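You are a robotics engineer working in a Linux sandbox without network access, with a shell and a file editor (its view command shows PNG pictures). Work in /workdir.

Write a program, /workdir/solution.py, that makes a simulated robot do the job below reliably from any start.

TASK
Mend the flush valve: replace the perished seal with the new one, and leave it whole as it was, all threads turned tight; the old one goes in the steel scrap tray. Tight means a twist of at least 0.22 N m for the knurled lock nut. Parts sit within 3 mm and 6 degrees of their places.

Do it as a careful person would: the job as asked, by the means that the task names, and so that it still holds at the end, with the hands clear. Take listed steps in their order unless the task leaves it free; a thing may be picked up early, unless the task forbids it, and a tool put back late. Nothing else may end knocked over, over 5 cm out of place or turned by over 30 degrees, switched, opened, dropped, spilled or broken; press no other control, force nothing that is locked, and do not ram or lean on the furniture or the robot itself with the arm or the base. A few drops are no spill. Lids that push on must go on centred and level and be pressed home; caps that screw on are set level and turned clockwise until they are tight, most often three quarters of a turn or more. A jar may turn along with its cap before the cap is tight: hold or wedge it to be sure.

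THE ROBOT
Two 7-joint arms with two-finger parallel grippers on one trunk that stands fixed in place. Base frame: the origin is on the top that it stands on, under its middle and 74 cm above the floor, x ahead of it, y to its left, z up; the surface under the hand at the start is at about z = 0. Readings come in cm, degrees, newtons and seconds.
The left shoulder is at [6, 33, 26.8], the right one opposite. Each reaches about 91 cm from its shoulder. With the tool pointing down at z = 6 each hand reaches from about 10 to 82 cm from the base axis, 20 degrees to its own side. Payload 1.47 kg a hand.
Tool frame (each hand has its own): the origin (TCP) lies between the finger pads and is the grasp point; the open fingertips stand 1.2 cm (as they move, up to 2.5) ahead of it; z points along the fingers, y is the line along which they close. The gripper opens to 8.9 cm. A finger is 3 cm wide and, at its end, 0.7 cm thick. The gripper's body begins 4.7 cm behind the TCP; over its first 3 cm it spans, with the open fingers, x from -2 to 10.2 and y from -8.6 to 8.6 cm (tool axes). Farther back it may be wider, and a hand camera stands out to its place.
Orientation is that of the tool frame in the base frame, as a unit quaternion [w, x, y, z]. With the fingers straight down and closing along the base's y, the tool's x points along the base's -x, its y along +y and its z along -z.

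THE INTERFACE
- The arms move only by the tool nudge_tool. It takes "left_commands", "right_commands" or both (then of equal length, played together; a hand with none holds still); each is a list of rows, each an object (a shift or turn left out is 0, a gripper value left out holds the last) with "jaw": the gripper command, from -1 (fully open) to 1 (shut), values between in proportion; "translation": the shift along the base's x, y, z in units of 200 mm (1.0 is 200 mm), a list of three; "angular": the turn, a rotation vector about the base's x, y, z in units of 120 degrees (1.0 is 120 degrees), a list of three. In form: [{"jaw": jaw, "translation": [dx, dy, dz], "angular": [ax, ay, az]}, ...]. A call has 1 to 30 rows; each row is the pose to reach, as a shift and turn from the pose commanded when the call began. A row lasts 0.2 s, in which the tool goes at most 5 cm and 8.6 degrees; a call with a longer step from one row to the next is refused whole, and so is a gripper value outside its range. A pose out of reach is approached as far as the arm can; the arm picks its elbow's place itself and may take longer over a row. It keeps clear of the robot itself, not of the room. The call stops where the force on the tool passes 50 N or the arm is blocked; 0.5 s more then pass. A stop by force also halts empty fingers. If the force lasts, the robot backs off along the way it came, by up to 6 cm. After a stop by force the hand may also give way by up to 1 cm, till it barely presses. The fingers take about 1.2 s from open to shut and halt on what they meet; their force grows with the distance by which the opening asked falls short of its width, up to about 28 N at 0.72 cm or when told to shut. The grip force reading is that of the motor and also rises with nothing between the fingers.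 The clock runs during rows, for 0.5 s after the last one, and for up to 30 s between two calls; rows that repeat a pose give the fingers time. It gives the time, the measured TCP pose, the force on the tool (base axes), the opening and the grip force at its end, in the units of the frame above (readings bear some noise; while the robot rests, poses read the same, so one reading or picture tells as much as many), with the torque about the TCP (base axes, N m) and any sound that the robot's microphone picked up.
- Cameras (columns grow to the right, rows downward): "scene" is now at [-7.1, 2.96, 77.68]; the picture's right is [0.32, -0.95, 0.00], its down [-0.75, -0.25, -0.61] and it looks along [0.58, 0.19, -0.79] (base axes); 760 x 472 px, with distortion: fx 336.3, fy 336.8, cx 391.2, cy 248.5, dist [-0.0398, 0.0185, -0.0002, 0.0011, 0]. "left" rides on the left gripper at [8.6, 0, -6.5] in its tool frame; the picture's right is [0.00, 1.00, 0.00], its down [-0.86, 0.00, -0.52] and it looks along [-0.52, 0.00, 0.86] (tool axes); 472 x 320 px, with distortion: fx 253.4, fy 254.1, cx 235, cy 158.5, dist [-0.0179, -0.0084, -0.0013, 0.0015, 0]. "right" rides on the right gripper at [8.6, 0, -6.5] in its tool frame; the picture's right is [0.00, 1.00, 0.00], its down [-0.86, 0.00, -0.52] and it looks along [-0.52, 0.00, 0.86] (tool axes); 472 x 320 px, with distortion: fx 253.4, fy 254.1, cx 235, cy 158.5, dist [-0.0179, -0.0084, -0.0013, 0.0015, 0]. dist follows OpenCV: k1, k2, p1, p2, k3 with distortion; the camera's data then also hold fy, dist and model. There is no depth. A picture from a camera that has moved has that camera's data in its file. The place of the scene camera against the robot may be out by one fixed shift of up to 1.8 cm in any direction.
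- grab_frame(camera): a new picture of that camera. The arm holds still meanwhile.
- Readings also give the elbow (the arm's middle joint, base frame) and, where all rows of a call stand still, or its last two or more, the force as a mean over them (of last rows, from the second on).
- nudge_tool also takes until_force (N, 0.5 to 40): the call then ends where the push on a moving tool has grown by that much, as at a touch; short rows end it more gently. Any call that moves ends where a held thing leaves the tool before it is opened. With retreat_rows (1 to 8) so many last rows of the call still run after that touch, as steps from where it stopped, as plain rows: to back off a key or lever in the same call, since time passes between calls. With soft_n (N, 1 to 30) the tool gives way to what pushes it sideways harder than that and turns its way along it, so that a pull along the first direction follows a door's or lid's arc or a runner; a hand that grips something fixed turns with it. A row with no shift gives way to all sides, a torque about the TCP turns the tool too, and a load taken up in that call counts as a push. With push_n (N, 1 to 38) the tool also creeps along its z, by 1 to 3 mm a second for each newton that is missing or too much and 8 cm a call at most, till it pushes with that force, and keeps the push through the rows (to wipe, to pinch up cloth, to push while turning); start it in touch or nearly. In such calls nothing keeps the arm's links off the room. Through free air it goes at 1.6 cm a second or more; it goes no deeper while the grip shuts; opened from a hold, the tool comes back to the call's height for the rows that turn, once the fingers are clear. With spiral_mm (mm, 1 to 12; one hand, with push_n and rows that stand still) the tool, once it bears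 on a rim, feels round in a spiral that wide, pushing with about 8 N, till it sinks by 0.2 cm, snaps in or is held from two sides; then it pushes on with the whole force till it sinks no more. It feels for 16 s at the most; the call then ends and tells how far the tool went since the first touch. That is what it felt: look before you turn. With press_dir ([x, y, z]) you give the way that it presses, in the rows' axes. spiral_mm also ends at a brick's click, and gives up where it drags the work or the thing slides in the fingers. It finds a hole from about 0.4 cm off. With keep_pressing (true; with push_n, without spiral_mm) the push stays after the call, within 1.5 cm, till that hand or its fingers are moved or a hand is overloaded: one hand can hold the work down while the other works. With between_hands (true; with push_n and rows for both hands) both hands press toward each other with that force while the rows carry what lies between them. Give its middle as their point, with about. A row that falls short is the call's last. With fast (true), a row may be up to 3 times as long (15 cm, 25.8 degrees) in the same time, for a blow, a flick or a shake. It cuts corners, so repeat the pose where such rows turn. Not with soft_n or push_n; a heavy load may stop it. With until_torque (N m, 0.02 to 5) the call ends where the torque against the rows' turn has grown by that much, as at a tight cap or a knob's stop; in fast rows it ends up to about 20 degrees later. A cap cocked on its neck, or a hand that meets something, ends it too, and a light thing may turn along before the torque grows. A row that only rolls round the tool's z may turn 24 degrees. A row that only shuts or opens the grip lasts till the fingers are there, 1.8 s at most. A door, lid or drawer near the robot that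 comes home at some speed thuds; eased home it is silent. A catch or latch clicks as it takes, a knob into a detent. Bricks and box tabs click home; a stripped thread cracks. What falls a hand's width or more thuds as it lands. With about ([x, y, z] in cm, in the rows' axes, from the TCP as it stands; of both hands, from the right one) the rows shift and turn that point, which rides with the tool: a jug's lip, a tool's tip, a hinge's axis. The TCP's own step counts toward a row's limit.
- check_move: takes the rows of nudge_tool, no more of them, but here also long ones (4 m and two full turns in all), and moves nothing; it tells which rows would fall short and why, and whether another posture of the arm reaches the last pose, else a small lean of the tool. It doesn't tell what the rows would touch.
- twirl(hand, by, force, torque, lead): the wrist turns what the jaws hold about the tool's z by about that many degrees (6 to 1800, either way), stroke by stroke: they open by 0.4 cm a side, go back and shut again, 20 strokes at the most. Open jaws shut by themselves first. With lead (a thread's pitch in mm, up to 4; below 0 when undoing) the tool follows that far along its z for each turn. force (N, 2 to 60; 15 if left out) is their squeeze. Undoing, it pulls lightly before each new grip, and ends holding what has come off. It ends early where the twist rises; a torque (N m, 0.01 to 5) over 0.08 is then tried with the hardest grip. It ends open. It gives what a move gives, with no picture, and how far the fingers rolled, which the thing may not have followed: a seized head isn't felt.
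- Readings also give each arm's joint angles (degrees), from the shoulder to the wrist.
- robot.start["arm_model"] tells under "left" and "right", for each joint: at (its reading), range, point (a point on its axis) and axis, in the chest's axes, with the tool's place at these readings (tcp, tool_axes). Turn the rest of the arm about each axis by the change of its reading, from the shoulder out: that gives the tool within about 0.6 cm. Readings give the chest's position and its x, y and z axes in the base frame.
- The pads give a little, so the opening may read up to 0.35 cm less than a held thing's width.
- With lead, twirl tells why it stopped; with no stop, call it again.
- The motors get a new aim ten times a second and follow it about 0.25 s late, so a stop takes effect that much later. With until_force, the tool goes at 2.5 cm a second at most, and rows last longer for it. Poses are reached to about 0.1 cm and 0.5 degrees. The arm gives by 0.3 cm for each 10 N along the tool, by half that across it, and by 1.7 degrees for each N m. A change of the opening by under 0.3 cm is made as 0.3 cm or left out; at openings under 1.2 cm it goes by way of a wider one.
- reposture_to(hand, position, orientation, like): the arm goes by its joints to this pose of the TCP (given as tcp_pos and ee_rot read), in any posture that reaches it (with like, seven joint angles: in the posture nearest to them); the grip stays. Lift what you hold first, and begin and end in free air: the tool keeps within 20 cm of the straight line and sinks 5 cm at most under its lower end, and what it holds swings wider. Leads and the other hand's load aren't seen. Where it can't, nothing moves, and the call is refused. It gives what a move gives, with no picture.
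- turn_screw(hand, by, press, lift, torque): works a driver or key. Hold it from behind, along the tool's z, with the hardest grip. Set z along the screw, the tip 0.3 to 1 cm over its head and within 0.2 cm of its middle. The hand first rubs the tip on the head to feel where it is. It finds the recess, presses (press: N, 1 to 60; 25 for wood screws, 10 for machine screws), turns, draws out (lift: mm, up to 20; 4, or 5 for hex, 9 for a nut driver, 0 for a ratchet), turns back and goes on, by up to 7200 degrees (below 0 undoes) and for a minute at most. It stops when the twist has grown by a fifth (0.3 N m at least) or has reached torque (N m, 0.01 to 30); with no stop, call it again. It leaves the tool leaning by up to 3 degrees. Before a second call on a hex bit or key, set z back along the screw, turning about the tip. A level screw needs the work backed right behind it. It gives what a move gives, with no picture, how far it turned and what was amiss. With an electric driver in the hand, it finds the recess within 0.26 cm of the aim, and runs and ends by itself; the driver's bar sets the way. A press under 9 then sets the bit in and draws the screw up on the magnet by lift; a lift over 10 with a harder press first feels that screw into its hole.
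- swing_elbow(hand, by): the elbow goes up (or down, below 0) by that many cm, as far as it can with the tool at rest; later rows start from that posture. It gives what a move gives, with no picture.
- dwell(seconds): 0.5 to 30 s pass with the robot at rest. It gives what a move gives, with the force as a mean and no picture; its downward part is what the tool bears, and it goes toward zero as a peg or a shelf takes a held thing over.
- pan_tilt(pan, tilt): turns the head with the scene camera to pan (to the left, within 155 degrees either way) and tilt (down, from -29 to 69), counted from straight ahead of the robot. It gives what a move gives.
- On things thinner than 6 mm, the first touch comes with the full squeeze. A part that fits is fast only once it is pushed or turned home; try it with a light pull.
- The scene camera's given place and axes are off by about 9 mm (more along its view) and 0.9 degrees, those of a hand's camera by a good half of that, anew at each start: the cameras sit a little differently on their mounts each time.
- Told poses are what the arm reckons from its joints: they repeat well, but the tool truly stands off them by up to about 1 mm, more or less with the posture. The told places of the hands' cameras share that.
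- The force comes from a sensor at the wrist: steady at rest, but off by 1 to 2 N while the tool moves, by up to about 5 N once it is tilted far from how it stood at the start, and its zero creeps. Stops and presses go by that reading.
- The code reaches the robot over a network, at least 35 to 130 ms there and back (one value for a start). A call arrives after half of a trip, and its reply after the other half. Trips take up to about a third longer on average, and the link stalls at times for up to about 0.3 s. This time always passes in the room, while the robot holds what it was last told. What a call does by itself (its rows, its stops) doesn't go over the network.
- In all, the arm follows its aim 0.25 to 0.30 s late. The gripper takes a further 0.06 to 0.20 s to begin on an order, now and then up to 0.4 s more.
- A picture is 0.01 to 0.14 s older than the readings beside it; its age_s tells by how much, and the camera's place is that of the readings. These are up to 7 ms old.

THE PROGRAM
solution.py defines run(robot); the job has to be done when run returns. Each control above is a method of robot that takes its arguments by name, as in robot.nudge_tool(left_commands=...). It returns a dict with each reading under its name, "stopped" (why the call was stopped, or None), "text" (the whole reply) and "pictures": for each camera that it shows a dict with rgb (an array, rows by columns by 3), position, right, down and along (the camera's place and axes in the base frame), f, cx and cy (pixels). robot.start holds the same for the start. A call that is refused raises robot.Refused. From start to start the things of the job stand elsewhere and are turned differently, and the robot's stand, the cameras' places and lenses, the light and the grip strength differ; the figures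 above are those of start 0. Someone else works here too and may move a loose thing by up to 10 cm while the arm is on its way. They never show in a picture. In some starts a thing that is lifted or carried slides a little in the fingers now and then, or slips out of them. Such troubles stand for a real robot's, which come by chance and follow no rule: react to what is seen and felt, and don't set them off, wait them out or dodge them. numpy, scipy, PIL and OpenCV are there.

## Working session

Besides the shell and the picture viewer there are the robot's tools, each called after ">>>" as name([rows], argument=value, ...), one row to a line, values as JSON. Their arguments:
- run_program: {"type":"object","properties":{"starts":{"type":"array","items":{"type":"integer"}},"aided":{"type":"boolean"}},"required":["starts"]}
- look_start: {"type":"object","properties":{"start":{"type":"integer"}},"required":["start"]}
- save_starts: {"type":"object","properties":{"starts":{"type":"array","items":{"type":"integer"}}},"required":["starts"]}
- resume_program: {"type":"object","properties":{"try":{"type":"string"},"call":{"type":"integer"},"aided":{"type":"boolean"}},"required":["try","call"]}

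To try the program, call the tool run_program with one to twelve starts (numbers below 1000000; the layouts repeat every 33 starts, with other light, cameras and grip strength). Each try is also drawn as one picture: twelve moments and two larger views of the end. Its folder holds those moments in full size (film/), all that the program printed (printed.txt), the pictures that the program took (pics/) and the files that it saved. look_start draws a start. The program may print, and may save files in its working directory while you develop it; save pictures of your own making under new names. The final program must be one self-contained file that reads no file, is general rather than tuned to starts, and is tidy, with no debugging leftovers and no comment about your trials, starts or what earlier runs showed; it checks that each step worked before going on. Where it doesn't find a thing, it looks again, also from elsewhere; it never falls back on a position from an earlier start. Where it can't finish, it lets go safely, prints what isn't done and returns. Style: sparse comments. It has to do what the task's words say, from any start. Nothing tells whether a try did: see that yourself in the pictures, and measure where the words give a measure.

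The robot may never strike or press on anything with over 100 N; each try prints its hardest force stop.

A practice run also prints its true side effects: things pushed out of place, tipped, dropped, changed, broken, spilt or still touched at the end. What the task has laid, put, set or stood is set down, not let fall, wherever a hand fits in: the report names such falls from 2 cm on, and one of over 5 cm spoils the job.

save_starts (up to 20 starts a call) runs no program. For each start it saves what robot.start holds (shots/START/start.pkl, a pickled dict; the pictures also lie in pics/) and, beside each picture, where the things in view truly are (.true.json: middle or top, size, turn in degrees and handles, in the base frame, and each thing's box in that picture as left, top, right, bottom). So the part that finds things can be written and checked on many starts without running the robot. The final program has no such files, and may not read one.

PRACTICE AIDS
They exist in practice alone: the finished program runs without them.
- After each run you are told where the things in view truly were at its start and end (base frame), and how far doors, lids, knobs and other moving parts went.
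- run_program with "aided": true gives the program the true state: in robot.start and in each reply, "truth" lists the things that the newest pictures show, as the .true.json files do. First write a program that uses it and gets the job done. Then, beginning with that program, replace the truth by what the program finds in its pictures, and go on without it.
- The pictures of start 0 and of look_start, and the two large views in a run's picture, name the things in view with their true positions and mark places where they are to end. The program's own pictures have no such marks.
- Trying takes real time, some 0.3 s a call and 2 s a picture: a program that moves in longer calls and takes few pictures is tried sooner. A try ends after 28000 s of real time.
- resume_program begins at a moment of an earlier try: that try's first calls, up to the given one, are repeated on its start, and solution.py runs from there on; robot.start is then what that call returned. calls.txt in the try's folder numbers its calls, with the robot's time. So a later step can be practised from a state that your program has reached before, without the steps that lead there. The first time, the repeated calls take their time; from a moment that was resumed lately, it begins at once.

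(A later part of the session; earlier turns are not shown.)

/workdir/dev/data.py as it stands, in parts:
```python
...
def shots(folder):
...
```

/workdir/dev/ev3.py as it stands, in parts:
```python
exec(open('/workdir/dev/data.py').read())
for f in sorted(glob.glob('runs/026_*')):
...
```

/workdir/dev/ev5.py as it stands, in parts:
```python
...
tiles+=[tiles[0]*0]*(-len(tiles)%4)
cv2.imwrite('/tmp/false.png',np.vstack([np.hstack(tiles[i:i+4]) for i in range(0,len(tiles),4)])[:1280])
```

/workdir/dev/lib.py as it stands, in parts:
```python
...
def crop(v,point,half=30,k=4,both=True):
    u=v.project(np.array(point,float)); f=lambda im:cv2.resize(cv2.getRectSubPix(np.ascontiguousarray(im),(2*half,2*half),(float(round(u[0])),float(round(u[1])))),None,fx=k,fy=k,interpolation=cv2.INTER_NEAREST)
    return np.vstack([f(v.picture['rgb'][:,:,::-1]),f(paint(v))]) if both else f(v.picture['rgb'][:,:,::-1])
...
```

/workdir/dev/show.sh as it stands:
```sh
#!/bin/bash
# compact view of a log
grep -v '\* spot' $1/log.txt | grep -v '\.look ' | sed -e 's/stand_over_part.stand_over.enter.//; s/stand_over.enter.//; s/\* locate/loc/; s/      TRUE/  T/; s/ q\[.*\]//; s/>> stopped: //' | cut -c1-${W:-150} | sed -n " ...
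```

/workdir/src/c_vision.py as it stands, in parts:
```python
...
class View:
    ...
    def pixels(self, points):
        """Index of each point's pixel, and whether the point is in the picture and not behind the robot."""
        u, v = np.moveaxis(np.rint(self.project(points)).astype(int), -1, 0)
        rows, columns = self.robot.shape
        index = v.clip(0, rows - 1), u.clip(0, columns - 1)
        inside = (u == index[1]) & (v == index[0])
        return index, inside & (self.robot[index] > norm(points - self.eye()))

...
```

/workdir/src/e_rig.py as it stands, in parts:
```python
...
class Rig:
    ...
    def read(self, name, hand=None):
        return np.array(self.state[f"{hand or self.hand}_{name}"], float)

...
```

```bash
cd /workdir && ls runs | tail -5; grep -n 'INJECTED' runs/027_*/log.txt; L=$(grep -n INJECTED runs/027_start0/log.txt | tail -1 | cut -d: -f1); W=170 dev/show.sh runs/027_start0 | awk '/INJECTED DROP new/{f=1} f{print; if(++n>85) exit}'
```

```text
026_start8
027_start0
027_start1
027_start11
027_start4
runs/027_start0/log.txt:178:    ! INJECTED DROP perished seal
runs/027_start0/log.txt:299:    ! INJECTED DROP new seal
runs/027_start1/log.txt:185:    ! INJECTED DROP lock nut
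runs/027_start1/log.txt:298:    ! INJECTED DROP new seal
runs/027_start11/log.txt:195:    ! INJECTED DROP perished seal
runs/027_start4/log.txt:258:    ! INJECTED DROP perished seal
runs/027_start4/log.txt:371:    ! INJECTED DROP new seal
    ! INJECTED DROP new seal
202 t=339.5 refit.travel L p[39.79 26.62 19.64] az-180 F[-0.3 0.3 -0.4] Mz0.000 w0.00
  T new[45.6, 35.1, 0.3]/-63.0
203 t=341.3 recover.grip L p[39.79 26.62 19.64] az-180 F[-0.3 0.2 -0.5] Mz-0.010 w5.95
204 t=342.5 recover.go_to_height.move L p[39.73 26.63 29.97] az-180 F[-0.7 0.4 -0.8] Mz0.020 w5.95
205 t=343.8 recover.grip L p[39.80 26.64 30.06] az-180 F[-0.4 0.4 -0.4] Mz0.010 w8.89
206 t=345.0 recover.hunt.scout.travel L p[43.31 25.62 37.96] az-180 F[0.5 -0.2 0.0] Mz0.000 w8.89
    * sightings [(0.96, [45.5, 35.1, 0.2, 0.0, 0.0])]
208 t=346.9 recover.hunt.close_views.enter.travel L p[45.58 35.14 11.57] az-120 F[-0.2 0.2 -0.2] Mz-0.010 w8.89
210 t=349.5 recover.hunt.close_views.enter.travel L p[45.54 35.09 11.57] az-30 F[0.1 0.1 -0.3] Mz-0.010 w8.89
    * fit_part (1.07, [45.69, 35.13, 0.25, 0.0, 0.0], 0)
212 t=354.3 cpu=0.5 take.travel L p[45.66 35.13 6.00] az150 F[0.0 0.3 -0.3] Mz-0.010 w8.89
    loc ('new seal', np.True_, [45.67, 35.08])
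214 t=356.1 take.move L p[46.00 34.94 4.52] az150 F[-0.3 0.5 -0.3] Mz0.040 w5.95
215 t=356.9 take.move L p[46.00 34.93 4.01] az150 F[-0.3 0.4 -0.5] Mz0.040 w5.95
216 t=357.6 take.close_in.lower.go_to_height.move L p[46.00 34.92 3.76] az150 F[-0.3 0.6 -0.4] Mz0.030 w5.95
217 t=359.6 take.close_in.lower.go_to_height.move L p[45.98 34.88 2.63] az150 F[-0.1 0.3 0.1] Mz0.050 w5.95 >> stopped in row 7 (left hand): the force on the tool changed
218 t=360.3 take.close_in L p[45.99 34.90 2.84] az150 F[-0.1 0.5 -0.7] Mz0.040 w5.95
219 t=362.2 take.close_in.shut_on.grip L p[46.00 34.89 2.85] az150 F[0.0 0.4 -0.3] Mz0.030 w4.37
220 t=363.4 take.close_in.grip L p[46.00 34.89 2.84] az150 F[0.0 0.6 -0.6] Mz0.060 w5.95
221 t=364.3 take.go_to_height.move L p[45.98 34.93 6.00] az150 F[-0.1 0.4 -0.2] Mz0.040 w5.95
222 t=366.1 take.travel L p[45.67 35.10 5.95] az150 F[0.0 0.3 -0.2] Mz0.000 w5.95
    loc ('new seal', np.True_, [45.65, 35.09])
224 t=367.8 take.move L p[45.97 34.97 4.51] az150 F[-0.7 0.2 -0.7] Mz-0.010 w5.95
225 t=368.6 take.move L p[45.99 34.87 3.95] az150 F[-0.2 0.5 -0.4] Mz0.040 w5.95
226 t=369.4 take.close_in.lower.go_to_height.move L p[45.97 34.89 3.73] az150 F[-0.2 0.5 -0.5] Mz0.040 w5.95
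227 t=371.4 take.close_in.lower.go_to_height.move L p[46.01 34.93 2.62] az150 F[-0.5 0.5 0.1] Mz0.030 w5.95 >> stopped in row 7 (left hand): the force on the tool changed
228 t=372.1 take.close_in L p[46.01 34.91 2.83] az150 F[-0.4 0.5 -0.5] Mz0.040 w5.95
229 t=374.0 take.close_in.shut_on.grip L p[46.02 34.89 2.86] az150 F[-1.4 0.3 2.6] Mz0.050 w4.37
230 t=375.2 take.close_in.grip L p[46.01 34.90 2.77] az150 F[-0.5 0.5 -0.6] Mz0.030 w5.95
231 t=375.9 take.go_to_height.move L p[45.89 34.90 5.93] az150 F[-0.4 0.5 -0.8] Mz0.030 w5.95
232 t=377.9 recover.go_to_height.move L p[45.94 34.91 30.00] az150 F[-0.1 0.5 -0.8] Mz0.040 w5.95
233 t=379.3 recover.grip L p[45.96 34.91 30.00] az150 F[0.0 0.5 -0.5] Mz0.040 w8.84
234 t=380.9 recover.hunt.scout.travel L p[43.26 25.60 37.98] az135 F[0.1 0.3 0.0] Mz-0.030 w8.84
    * sightings [(1.02, [45.6, 35.3, 0.2, 0.0, 0.0])]
236 t=382.5 recover.hunt.close_views.enter.travel L p[45.55 35.25 11.57] az150 F[-0.1 0.4 -0.2] Mz0.000 w8.84
238 t=385.1 recover.hunt.close_views.enter.travel L p[45.53 35.21 11.57] az-120 F[-0.1 0.3 -0.3] Mz-0.010 w8.84
    * fit_part (1.07, [45.68, 35.09, 0.25, 0.0, 0.0], 0)
240 t=388.1 cpu=0.4 take.travel L p[45.70 35.13 6.02] az150 F[0.0 0.1 -0.1] Mz-0.010 w8.84
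    loc ('new seal', np.True_, [45.67, 35.07])
242 t=389.8 take.move L p[45.98 34.87 4.56] az150 F[-0.3 0.5 -0.4] Mz0.040 w5.95
243 t=390.6 take.move L p[45.95 34.84 4.01] az150 F[-0.3 0.6 -0.4] Mz0.040 w5.95
244 t=391.3 take.close_in.lower.go_to_height.move L p[45.96 34.91 3.75] az150 F[-0.2 0.7 -0.4] Mz0.050 w5.95
245 t=393.2 take.close_in.lower.go_to_height.move L p[45.98 34.92 2.62] az150 F[-0.5 0.7 0.4] Mz0.040 w5.95 >> stopped in row 7 (left hand): the force on the tool changed
246 t=394.0 take.close_in L p[45.97 34.91 2.83] az150 F[-0.3 0.5 -0.5] Mz0.040 w5.95
247 t=395.9 take.close_in.shut_on.grip L p[45.98 34.90 2.84] az150 F[0.0 0.5 0.2] Mz0.050 w4.39
248 t=398.1 take.lift.go_to_height.move L p[45.89 34.90 20.63] az150 F[-0.5 0.6 -1.0] Mz0.040 w4.39
  T new[45.5, 35.1, 18.0]/-63.0
249 t=399.8 refit.travel L p[48.61 24.71 22.11] az180 F[-0.1 0.5 -0.4] Mz-0.010 w4.39
  T new[50.0, 24.7, 19.8]/-41.0/tilt41
250 t=400.6 refit.travel L p[48.24 24.63 21.65] az-180 F[0.0 0.1 -0.4] Mz0.000 w4.39
  T new[49.5, 24.6, 19.4]/-40.0/tilt40
    loc ('valve', np.True_, [48.21, 24.54])
252 t=403.0 refit.thread_on.move L p[48.57 24.67 21.13] az-180 F[-0.6 0.8 -0.9] Mz0.080 w4.37
  T new[48.1, 24.7, 18.5]/-33.0
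253 t=403.7 refit.thread_on.move L p[48.57 24.66 20.63] az-180 F[-0.7 0.5 -0.8] Mz0.050 w4.37
  T new[48.1, 24.7, 18.0]/-33.0
254 t=406.1 refit.thread_on.<genexpr>.lower.go_to_height.move L p[48.57 24.64 18.08] az-180 F[-0.7 0.8 -0.7] Mz0.080 w4.63
  T new[48.1, 24.6, 15.5]/-33.0
255 t=410.1 refit.thread_on.<genexpr>.lower.go_to_height.move L p[48.55 24.65 9.57] az-180 F[-0.7 0.7 -0.8] Mz0.080 w4.68
  T new[48.1, 24.6, 7.0]/-33.0
256 t=413.1 refit.thread_on.<genexpr>.lower.go_to_height.move L p[48.51 24.63 6.02] az-180 F[-0.9 0.6 0.1] Mz0.060 w4.68 >> stopped in row 12 (left hand): the force on th
  T new[48.1, 24.6, 3.5]/-33.0
257 t=415.1 refit.let_go L p[48.51 24.63 6.02] az-180 F[-0.4 0.8 -0.7] Mz0.070 w5.95
258 t=416.4 refit.let_go.go_to_height.move L p[48.49 24.62 21.60] az-180 F[-0.7 0.9 -1.1] Mz0.090 w5.95
259 t=418.0 refit.move L p[48.17 24.66 21.57] az180 F[-0.2 0.1 -0.4] Mz-0.020 w5.95
    loc ('valve', np.True_, [48.21, 24.58])
261 t=420.2 cpu=0.5 take.travel L p[59.90 34.47 14.48] az-120 F[-0.1 0.2 -0.1] Mz0.000 w5.95
    loc ('overflow tube', np.True_, [59.95, 34.41])
263 t=421.7 take.move L p[59.97 34.38 12.95] az-120 F[0.1 0.3 -0.3] Mz-0.020 w4.37
264 t=422.5 take.move L p[59.94 34.38 12.44] az-120 F[0.0 0.3 -0.3] Mz0.000 w4.37
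265 t=424.2 take.close_in.lower.go_to_height.move L p[59.94 34.36 9.51] az-120 F[0.0 0.4 -0.1] Mz-0.010 w4.37
266 t=425.2 take.close_in.lower.go_to_height.move L p[59.94 34.36 8.50] az-120 F[0.1 0.3 -0.2] Mz-0.010 w4.37
267 t=426.6 take.close_in.shut_on.grip L p[59.93 34.35 8.49] az-120 F[0.1 0.3 -0.1] Mz-0.010 w2.31
  T tube[60.0, 34.4, 4.5]/165.0
268 t=428.8 take.lift.go_to_height.move L p[59.88 34.44 26.40] az-120 F[-0.1 0.1 -1.0] Mz-0.010 w2.31
  T tube[59.9, 34.5, 22.4]/165.0
269 t=431.0 refit.travel L p[57.93 22.07 26.80] az-105 F[-0.1 0.3 -0.8] Mz-0.010 w2.31
  T tube[58.0, 22.1, 22.8]/179.0
    loc ('valve', np.True_, [48.14, 24.68])
271 t=433.1 refit.thread_on.move L p[48.28 24.53 26.96] az-105 F[0.0 0.5 -0.7] Mz-0.020 w2.31
  T tube[48.3, 24.6, 23.0]/179.0
272 t=434.1 refit.thread_on.move L p[48.28 24.53 26.38] az-105 F[-0.1 0.2 -0.7] Mz-0.010 w2.31
  T tube[48.3, 24.6, 22.4]/179.0
273 t=436.4 refit.thread_on.<genexpr>.lower.go_to_height.move L p[48.26 24.54 23.77] az-105 F[-0.3 0.3 -0.6] Mz-0.020 w2.31
  T base[48.2, 24.6, 8.1]/179.0 tube[48.3, 24.6, 19.8]/179.0
```

```bash
cd /workdir && W=175 dev/show.sh runs/027_start1 | awk '/INJECTED DROP lock/{f=1} f{print; if(++n>30) exit}'; echo ......;  W=175 dev/show.sh runs/027_start1 | awk '/screw_on/{f=1} f{print; if(++n>36) exit}'
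```

```text
    ! INJECTED DROP lock nut
112 t=172.5 cpu=0.5 set_aside.travel L p[26.15 8.71 22.22] az90 F[-0.7 0.1 -0.3] Mz0.000 w0.00
  T nut[30.4, 8.2, 0.8]/33.0/tilt180
113 t=174.1 recover.grip L p[26.15 8.71 22.21] az90 F[-0.5 0.2 -0.6] Mz0.000 w5.28
114 t=175.2 recover.go_to_height.move L p[26.10 8.71 29.94] az90 F[-0.1 -0.1 -0.9] Mz-0.010 w5.28
115 t=176.6 recover.grip L p[26.08 8.71 30.03] az90 F[-0.4 0.2 -0.5] Mz0.000 w8.89
116 t=177.8 recover.hunt.scout.travel L p[27.03 1.37 37.97] az90 F[-0.2 0.2 -0.1] Mz0.000 w8.89
    * sightings [(1.0, [30.4, 8.3, 0.8, 0.0, 0.0]), (0.89, [30.4, 8.1, 1.7, -87.0, 48.0]), (0.88, [30.3, 8.1, 1.7, 71.0, 32.9])]
118 t=180.1 cpu=0.6 recover.hunt.close_views.enter.travel L p[30.36 8.29 11.67] az60 F[-0.4 -0.1 -0.1] Mz0.000 w8.89
120 t=182.8 recover.hunt.close_views.enter.travel L p[30.40 8.32 11.63] az-30 F[-0.5 0.3 -0.7] Mz0.010 w8.89
    * fit_part (1.04, [30.36, 8.2, 0.8, 0.0, 0.0], 0)
122 t=186.9 cpu=1.8 take.travel L p[30.34 8.21 7.07] az45 F[-0.7 -0.4 -0.3] Mz0.000 w8.89
    loc ('lock nut', np.True_, [30.36, 8.19])
124 t=188.6 take.move L p[30.33 8.16 5.58] az45 F[-0.6 -0.1 -0.4] Mz0.000 w5.28
125 t=189.4 take.move L p[30.30 8.22 5.01] az45 F[-0.6 -0.3 -0.2] Mz0.010 w5.28
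126 t=190.6 take.close_in.lower.go_to_height.move L p[30.34 8.15 3.73] az45 F[0.1 0.1 -0.1] Mz0.000 w5.28
127 t=191.7 take.close_in.lower.go_to_height.move L p[30.31 8.20 2.68] az45 F[-0.2 -0.2 -0.6] Mz0.000 w5.28
128 t=193.1 take.close_in.shut_on.grip L p[30.30 8.21 2.67] az45 F[-0.4 -0.2 -0.1] Mz0.000 w3.29
  T nut[30.3, 8.2, 0.8]/33.0/tilt180
129 t=195.4 take.lift.go_to_height.move L p[30.34 8.27 20.59] az45 F[0.0 -0.1 -0.7] Mz0.000 w3.29
  T nut[30.3, 8.3, 18.7]/33.0/tilt180
130 t=197.1 cpu=0.5 set_aside.travel L p[31.47 6.01 20.59] az60 F[-0.6 0.2 -0.9] Mz-0.010 w3.29
  T nut[31.5, 6.0, 18.7]/47.0/tilt180
131 t=198.5 set_aside.touch_down.go_to_height.move L p[31.44 6.02 5.95] az60 F[0.1 0.2 -1.0] Mz0.000 w3.29
  T nut[31.5, 6.0, 4.1]/47.0/tilt180
132 t=201.2 set_aside.touch_down.lower.go_to_height.move L p[31.51 5.98 2.70] az60 F[-0.3 0.1 0.1] Mz0.000 w3.29 >> stopped in row 10 (left hand): the force on the tool change
  T nut[31.6, 6.0, 0.8]/47.0/tilt180
    * touch_down (0.0, 'pitch', 90.0, 'hold', 2.7)
133 t=203.3 set_aside.let_go L p[31.51 5.98 2.69] az60 F[-0.2 -0.2 -0.6] Mz-0.010 w4.55
134 t=204.4 set_aside.let_go.go_to_height.move L p[31.47 6.06 7.14] az60 F[-0.1 -0.1 -0.5] Mz-0.010 w4.55
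135 t=206.7 take.travel L p[16.04 16.50 21.55] az105 F[0.0 0.3 -0.5] Mz0.010 w4.55
......
265 t=426.7 screw_on.travel L p[16.25 16.71 21.56] az120 F[0.2 -0.2 -0.8] Mz0.000 w3.29
  T nut[16.3, 16.6, 19.6]/107.0/tilt180
    loc ('valve', np.True_, [16.22, 16.62])
267 t=427.9 screw_on.thread_on.move L p[16.26 16.68 21.12] az120 F[0.1 0.1 -0.9] Mz-0.010 w3.29
  T nut[16.4, 16.6, 19.2]/107.0/tilt180
268 t=428.8 screw_on.thread_on.move L p[16.28 16.65 20.59] az120 F[0.3 0.2 -1.2] Mz0.000 w3.29
  T nut[16.4, 16.6, 18.7]/107.0/tilt180
269 t=431.0 screw_on.thread_on.<genexpr>.lower.go_to_height.move L p[16.30 16.65 18.84] az120 F[-0.1 0.2 -0.9] Mz-0.010 w3.29 >> stopped in row 8 (left hand): the force on the
  T nut[16.4, 16.6, 16.9]/107.0/tilt180
270 t=432.0 screw_on.thread_on.<genexpr>.lower.go_to_height.move L p[16.32 16.61 18.84] az120 F[0.1 0.4 -0.6] Mz0.000 w3.29 >> stopped in row 2 (left hand): the force on the t
  T nut[16.4, 16.5, 16.9]/107.0/tilt180
271 t=432.9 screw_on.thread_on.move L p[16.16 16.70 19.22] az120 F[0.1 0.0 -1.5] Mz0.000 w3.29
  T nut[16.2, 16.6, 17.3]/107.0/tilt180
272 t=434.5 screw_on.thread_on.<genexpr>.lower.go_to_height.move L p[16.15 16.73 17.96] az120 F[0.0 0.2 -1.4] Mz0.000 w3.29
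  T nut[16.2, 16.6, 16.0]/107.0/tilt180
273 t=435.6 screw_on.thread_on.<genexpr>.lower.go_to_height.move L p[16.15 16.72 17.44] az120 F[-0.1 0.4 -0.8] Mz0.000 w3.29
  T nut[16.2, 16.6, 15.5]/107.0/tilt180
274 t=436.4 screw_on.thread_on.go_to_height.move L p[16.10 16.76 21.25] az120 F[0.2 0.3 -1.3] Mz-0.010 w3.29
  T tube[16.2, 16.7, 8.2]/-154.0 nut[16.2, 16.7, 19.3]/107.0/tilt180
275 t=439.0 cpu=0.4 set_aside.travel L p[31.52 5.98 20.55] az60 F[-0.1 0.2 -1.3] Mz0.000 w3.29
  T nut[31.5, 5.9, 18.6]/47.0/tilt180
276 t=440.5 set_aside.touch_down.go_to_height.move L p[31.47 6.00 5.92] az60 F[0.1 0.1 -0.9] Mz0.000 w3.29
  T nut[31.5, 5.9, 4.0]/47.0/tilt180
277 t=443.3 set_aside.touch_down.lower.go_to_height.move L p[31.47 5.96 2.72] az60 F[-0.2 0.2 -0.2] Mz-0.010 w3.29 >> stopped in row 10 (left hand): the force on the tool chan
  T nut[31.5, 5.9, 0.8]/47.0/tilt180
    * touch_down (0.02, 'pitch', 90.0, 'hold', 2.7)
278 t=445.3 set_aside.let_go L p[31.48 5.95 2.72] az60 F[-0.2 0.0 -1.1] Mz0.000 w4.55
279 t=446.4 set_aside.let_go.go_to_height.move L p[31.41 6.07 7.09] az60 F[-0.1 0.1 -1.3] Mz-0.010 w4.55
280 t=447.3 take.travel L p[31.49 5.95 7.07] az60 F[-0.1 0.0 -1.1] Mz0.000 w4.55
    loc ('lock nut', np.True_, [31.51, 5.96])
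282 t=448.9 take.move L p[31.49 6.00 5.63] az60 F[-0.2 0.2 -1.1] Mz-0.010 w5.28
283 t=449.7 take.move L p[31.49 5.97 5.07] az60 F[-0.3 -0.1 -0.6] Mz-0.010 w5.28
284 t=450.9 take.close_in.lower.go_to_height.move L p[31.52 5.96 3.68] az60 F[-0.1 0.1 -0.8] Mz0.000 w5.28
285 t=452.0 take.close_in.lower.go_to_height.move L p[31.49 5.94 2.72] az60 F[0.2 0.1 -1.1] Mz0.000 w5.28
286 t=453.4 take.close_in.shut_on.grip L p[31.49 5.94 2.70] az60 F[0.1 0.1 -1.1] Mz-0.010 w3.25
287 t=455.7 take.lift.go_to_height.move L p[31.46 5.96 20.58] az60 F[0.0 0.1 -1.3] Mz-0.020 w3.25
  T nut[31.5, 5.9, 18.7]/47.0/tilt180
```

```bash
cd /workdir && W=175 dev/show.sh runs/027_start11 | awk '/INJECTED DROP/{f=1} f{print; if(++n>62) exit}'
```

```text
    ! INJECTED DROP perished seal
122 t=213.3 discard.move L p[80.73 12.09 14.01] az15 F[0.3 -0.3 0.0] Mz0.050 w0.00
  T old[81.1, 12.2, 0.7]/-19.0
123 t=214.3 discard.touch_down.go_to_height.move L p[80.77 12.05 6.38] az15 F[0.0 -0.1 0.0] Mz0.040 w0.00
124 t=216.0 recover.grip L p[80.74 12.03 6.30] az15 F[-0.1 -0.3 0.0] Mz0.040 w5.92
125 t=217.9 recover.go_to_height.move L p[80.75 12.05 29.97] az15 F[0.1 -0.7 -0.2] Mz0.070 w5.92
126 t=219.4 recover.grip L p[80.74 12.09 29.95] az15 F[-0.1 -0.2 -0.2] Mz0.040 w8.88
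127 t=221.2 recover.hunt.scout.travel L p[57.35 24.92 38.00] az45 F[-0.1 -0.3 0.1] Mz0.010 w8.88
    * sightings [(0.68, [81.7, 12.2, 0.2, 0.0, 0.0]), (0.46, [84.5, 18.2, 0.2, 0.0, 0.0]), (0.43, [82.6, 13.9, 0.2, 0.0, 0.0])]
129 t=224.1 recover.hunt.close_views.enter.travel L p[76.56 9.32 14.72] az30 F[0.2 -0.3 0.0] Mz0.030 w8.88
131 t=230.4 recover.hunt.close_views.enter.travel L p[78.68 17.41 14.52] az-60 F[-0.1 -0.5 -0.4] Mz0.040 w8.88
    * fit_part (0.53, [80.6, 11.6, 1.67, -25.32, 53.89], 0)
133 t=233.4 cpu=1.3 recover.hunt.scout.travel L p[57.34 24.82 38.02] az-90 F[0.0 0.1 -0.2] Mz0.010 w8.88
    * sightings [(0.68, [81.5, 11.3, 0.2, 0.0, 0.0]), (0.47, [84.1, 17.5, 0.2, 0.0, 0.0]), (0.4, [71.5, -5.7, 0.2, 0.0, 0.0])]
135 t=235.4 recover.hunt.close_views.enter.travel L p[78.55 16.46 14.69] az-60 F[0.2 -0.5 0.4] Mz0.020 w8.88
137 t=241.6 recover.hunt.close_views.enter.travel L p[75.47 11.27 14.56] az0 F[-0.2 -0.1 -0.1] Mz0.000 w8.88
    * fit_part (0.53, [80.27, 11.49, 1.87, -19.98, 47.27], 0)
139 t=245.1 cpu=1.0 recover.hunt.scout.travel L p[52.33 9.34 37.99] az90 F[0.1 -0.3 0.0] Mz0.010 w8.88
    * sightings [(0.7, [81.5, 12.8, 0.2, 0.0, 0.0]), (0.5, [71.9, -5.2, 0.2, 0.0, 0.0]), (0.4, [84.4, 19.4, 0.2, 0.0, 0.0])]
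141 t=249.0 cpu=0.4 recover.hunt.close_views.enter.travel L p[55.89 16.33 13.46] az-123 F[0.1 -0.4 0.3] Mz-0.020 w8.88
142 t=250.6 recover.hunt.close_views.enter.travel L p[71.86 0.78 14.59] az-90 F[0.2 0.0 -0.1] Mz0.020 w8.88
    * fit_part (0.46, [70.72, -5.68, 0.25, 0.0, 0.0], 0)
144 t=252.0 cpu=0.4 recover.hunt.scout.travel L p[72.12 1.45 20.42] az-90 F[0.0 -0.2 0.5] Mz0.000 w8.88
145 t=253.6 recover.hunt.scout.travel L p[52.36 9.42 38.09] az-90 F[0.3 -0.3 0.2] Mz0.030 w8.88
    * sightings [(0.67, [81.5, 12.2, 0.2, 0.0, 0.0]), (0.43, [84.2, 18.4, 0.2, 0.0, 0.0]), (0.39, [84.5, 10.6, 0.2, 0.0, 0.0])]
147 t=255.7 recover.hunt.close_views.enter.travel L p[81.16 23.58 14.62] az-60 F[0.0 -0.1 0.0] Mz0.020 w8.88
149 t=261.2 recover.hunt.close_views.enter.travel L p[79.00 15.37 14.55] az30 F[0.0 -0.2 0.0] Mz0.030 w8.88
    * fit_part (0.58, [80.36, 12.12, 1.7, -10.44, 42.3], 0)
151 t=264.1 cpu=0.9 recover.hunt.scout.travel L p[52.29 9.44 38.01] az45 F[-0.2 -0.2 0.0] Mz0.020 w8.88
    * sightings [(0.68, [81.9, 12.7, 0.2, 0.0, 0.0]), (0.43, [84.7, 19.1, 0.2, 0.0, 0.0]), (0.4, [72.4, -5.2, 0.2, 0.0, 0.0])]
153 t=266.2 cpu=0.3 recover.hunt.close_views.enter.travel L p[79.53 16.12 14.62] az30 F[0.2 -0.6 0.3] Mz0.040 w8.88
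155 t=271.7 recover.hunt.close_views.enter.travel L p[81.75 24.27 14.66] az-60 F[0.1 -0.4 0.2] Mz0.020 w8.88
    * fit_part (0.5, [81.12, 12.16, 0.25, 0.0, 0.0], 0)
157 t=274.9 cpu=1.1 recover.hunt.scout.travel L p[57.36 24.85 37.99] az-135 F[-0.1 -0.5 0.1] Mz0.030 w8.88
    * sightings [(0.67, [81.2, 11.4, 0.2, 0.0, 0.0]), (0.46, [83.7, 17.6, 0.2, 0.0, 0.0]), (0.4, [71.3, -5.6, 0.2, 0.0, 0.0])]
159 t=277.1 recover.hunt.close_views.enter.travel L p[71.27 0.32 14.63] az-90 F[0.1 -0.2 0.1] Mz0.020 w8.88
    * fit_part (0.41, [70.77, -5.7, 0.25, 0.0, 0.0], 0)
161 t=281.9 recover.hunt.scout.travel L p[57.35 24.84 37.93] az90 F[0.2 -0.2 -0.3] Mz0.020 w8.88
    * sightings [(0.66, [81.4, 12.3, 0.2, 0.0, 0.0]), (0.44, [84.1, 18.5, 0.2, 0.0, 0.0]), (0.31, [92.4, 15.0, 0.2, 0.0, 0.0])]
163 t=286.3 recover.hunt.scout.travel L p[52.32 9.35 37.95] az-135 F[0.2 -0.3 -0.1] Mz0.040 w8.88
    * sightings [(0.37, [71.3, -5.5, 0.2, 0.0, 0.0]), (0.32, [41.6, 9.1, 0.2, 0.0, 0.0]), (0.29, [40.4, 14.0, 0.2, 0.0, 0.0])]
165 t=288.9 cpu=0.4 take.travel L p[42.42 11.87 21.58] az165 F[0.1 -0.6 0.3] Mz0.030 w8.88
    loc ('valve', np.True_, [42.49, 11.9])
167 t=291.0 cpu=0.3 take.move L p[43.30 11.67 20.12] az165 F[-0.3 -0.4 0.1] Mz0.000 w6.00
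168 t=291.8 take.move L p[43.31 11.71 19.62] az165 F[0.3 -0.3 0.1] Mz0.000 w6.00
169 t=298.0 take.close_in.lower.go_to_height.move L p[43.27 11.67 5.89] az165 F[0.3 0.0 0.2] Mz0.040 w6.00
170 t=299.0 take.close_in.lower.go_to_height.move L p[43.27 11.65 4.87] az165 F[0.1 -0.3 0.3] Mz0.010 w6.00
171 t=300.7 take.close_in.shut_on.grip L p[43.24 11.64 4.87] az165 F[0.1 -0.2 0.3] Mz0.010 w3.75
  T base[42.7, 11.9, 8.1]/128.0
172 t=302.0 take.close_in.grip L p[43.24 11.64 4.86] az165 F[0.2 -0.3 0.2] Mz0.010 w6.00
173 t=303.6 take.go_to_height.move L p[43.24 11.67 21.55] az165 F[0.1 0.0 -0.1] Mz0.020 w6.00
174 t=305.6 take.travel L p[42.44 11.85 21.56] az165 F[0.1 -0.2 0.1] Mz0.020 w6.00
    loc ('valve', np.True_, [42.49, 11.95])
176 t=307.6 take.move L p[43.21 11.70 20.15] az165 F[0.4 0.3 0.2] Mz0.080 w6.00
177 t=308.4 take.move L p[43.24 11.72 19.54] az165 F[0.0 -0.2 0.3] Mz0.020 w6.00
178 t=314.5 take.close_in.lower.go_to_height.move L p[43.24 11.75 5.82] az165 F[0.3 -0.1 0.2] Mz0.020 w6.00
179 t=315.6 take.close_in.lower.go_to_height.move L p[43.27 11.69 4.86] az165 F[0.4 -0.2 -0.2] Mz0.010 w6.00
180 t=317.1 take.close_in.shut_on.grip L p[43.25 11.69 4.83] az165 F[0.0 -0.7 0.6] Mz0.020 w3.75
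181 t=318.5 take.close_in.grip L p[43.25 11.70 4.82] az165 F[0.2 -0.2 0.1] Mz0.010 w6.00
182 t=320.2 take.go_to_height.move L p[43.23 11.71 21.59] az165 F[0.1 0.0 -0.2] Mz0.040 w6.00
183 t=321.5 recover.go_to_height.move L p[43.28 11.74 30.01] az165 F[0.0 0.0 -0.2] Mz0.020 w6.00
184 t=323.0 recover.grip L p[43.29 11.73 30.05] az165 F[0.4 -0.4 0.1] Mz0.010 w8.88
185 t=324.8 recover.hunt.scout.travel L p[42.76 -3.83 38.00] az180 F[0.0 -0.2 0.5] Mz0.020 w8.88
```

```bash
cd /workdir && cat > /tmp/t.py <<'EOF'
exec(open('/workdir/dev/data.py').read())
tiles=[]
def add(f,k,cond,m,half=45):
    c=0
    for s in shots('runs/'+f):
        if s['cam']!='scene' and k in s['T'] and cond(s) and s['view'].pixels(s['T'][k][0][None])[1][0] and c<m:
            t=crop(s['view'],s['T'][k][0],half,135//half,False); t=cv2.resize(t,(270,270)); t=(255*(t/255.)**.6).astype(np.uint8)
            cv2.putText(t,f"{k} {s['T'][k][2]} n{s['n']}",(2,14),0,.5,(0,0,255),1); tiles.append(t); c+=1
add('027_start1','nut',lambda s:'close_views' in s['name'] or s['n']==123,3)
add('027_start0','nut',lambda s:s['loc'] and s['loc'][0]=='lock nut',1)
add('027_start4','nut',lambda s:s['loc'] and s['loc'][0]=='lock nut',1)
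add('027_start1','nut',lambda s:'regrip' in s['name'],1)
add('027_start11','old',lambda s:s['n'] in (128,130,132),3)
add('027_start0','new',lambda s:'close_views' in s['name'] and s['n']>200,1)
add('026_start0','new',lambda s:s['T']['new'][2]>170,1,22)
add('026_start0','new',lambda s:s['loc'] and s['loc'][0]=='new seal',1)
tiles+=[tiles[0]*0]*(-len(tiles)%6)
cv2.imwrite('/tmp/false.png',np.vstack([np.hstack(tiles[i:i+6]) for i in range(0,len(tiles),6)]))
EOF
python3 /tmp/t.py
```

```text
(no output)
```

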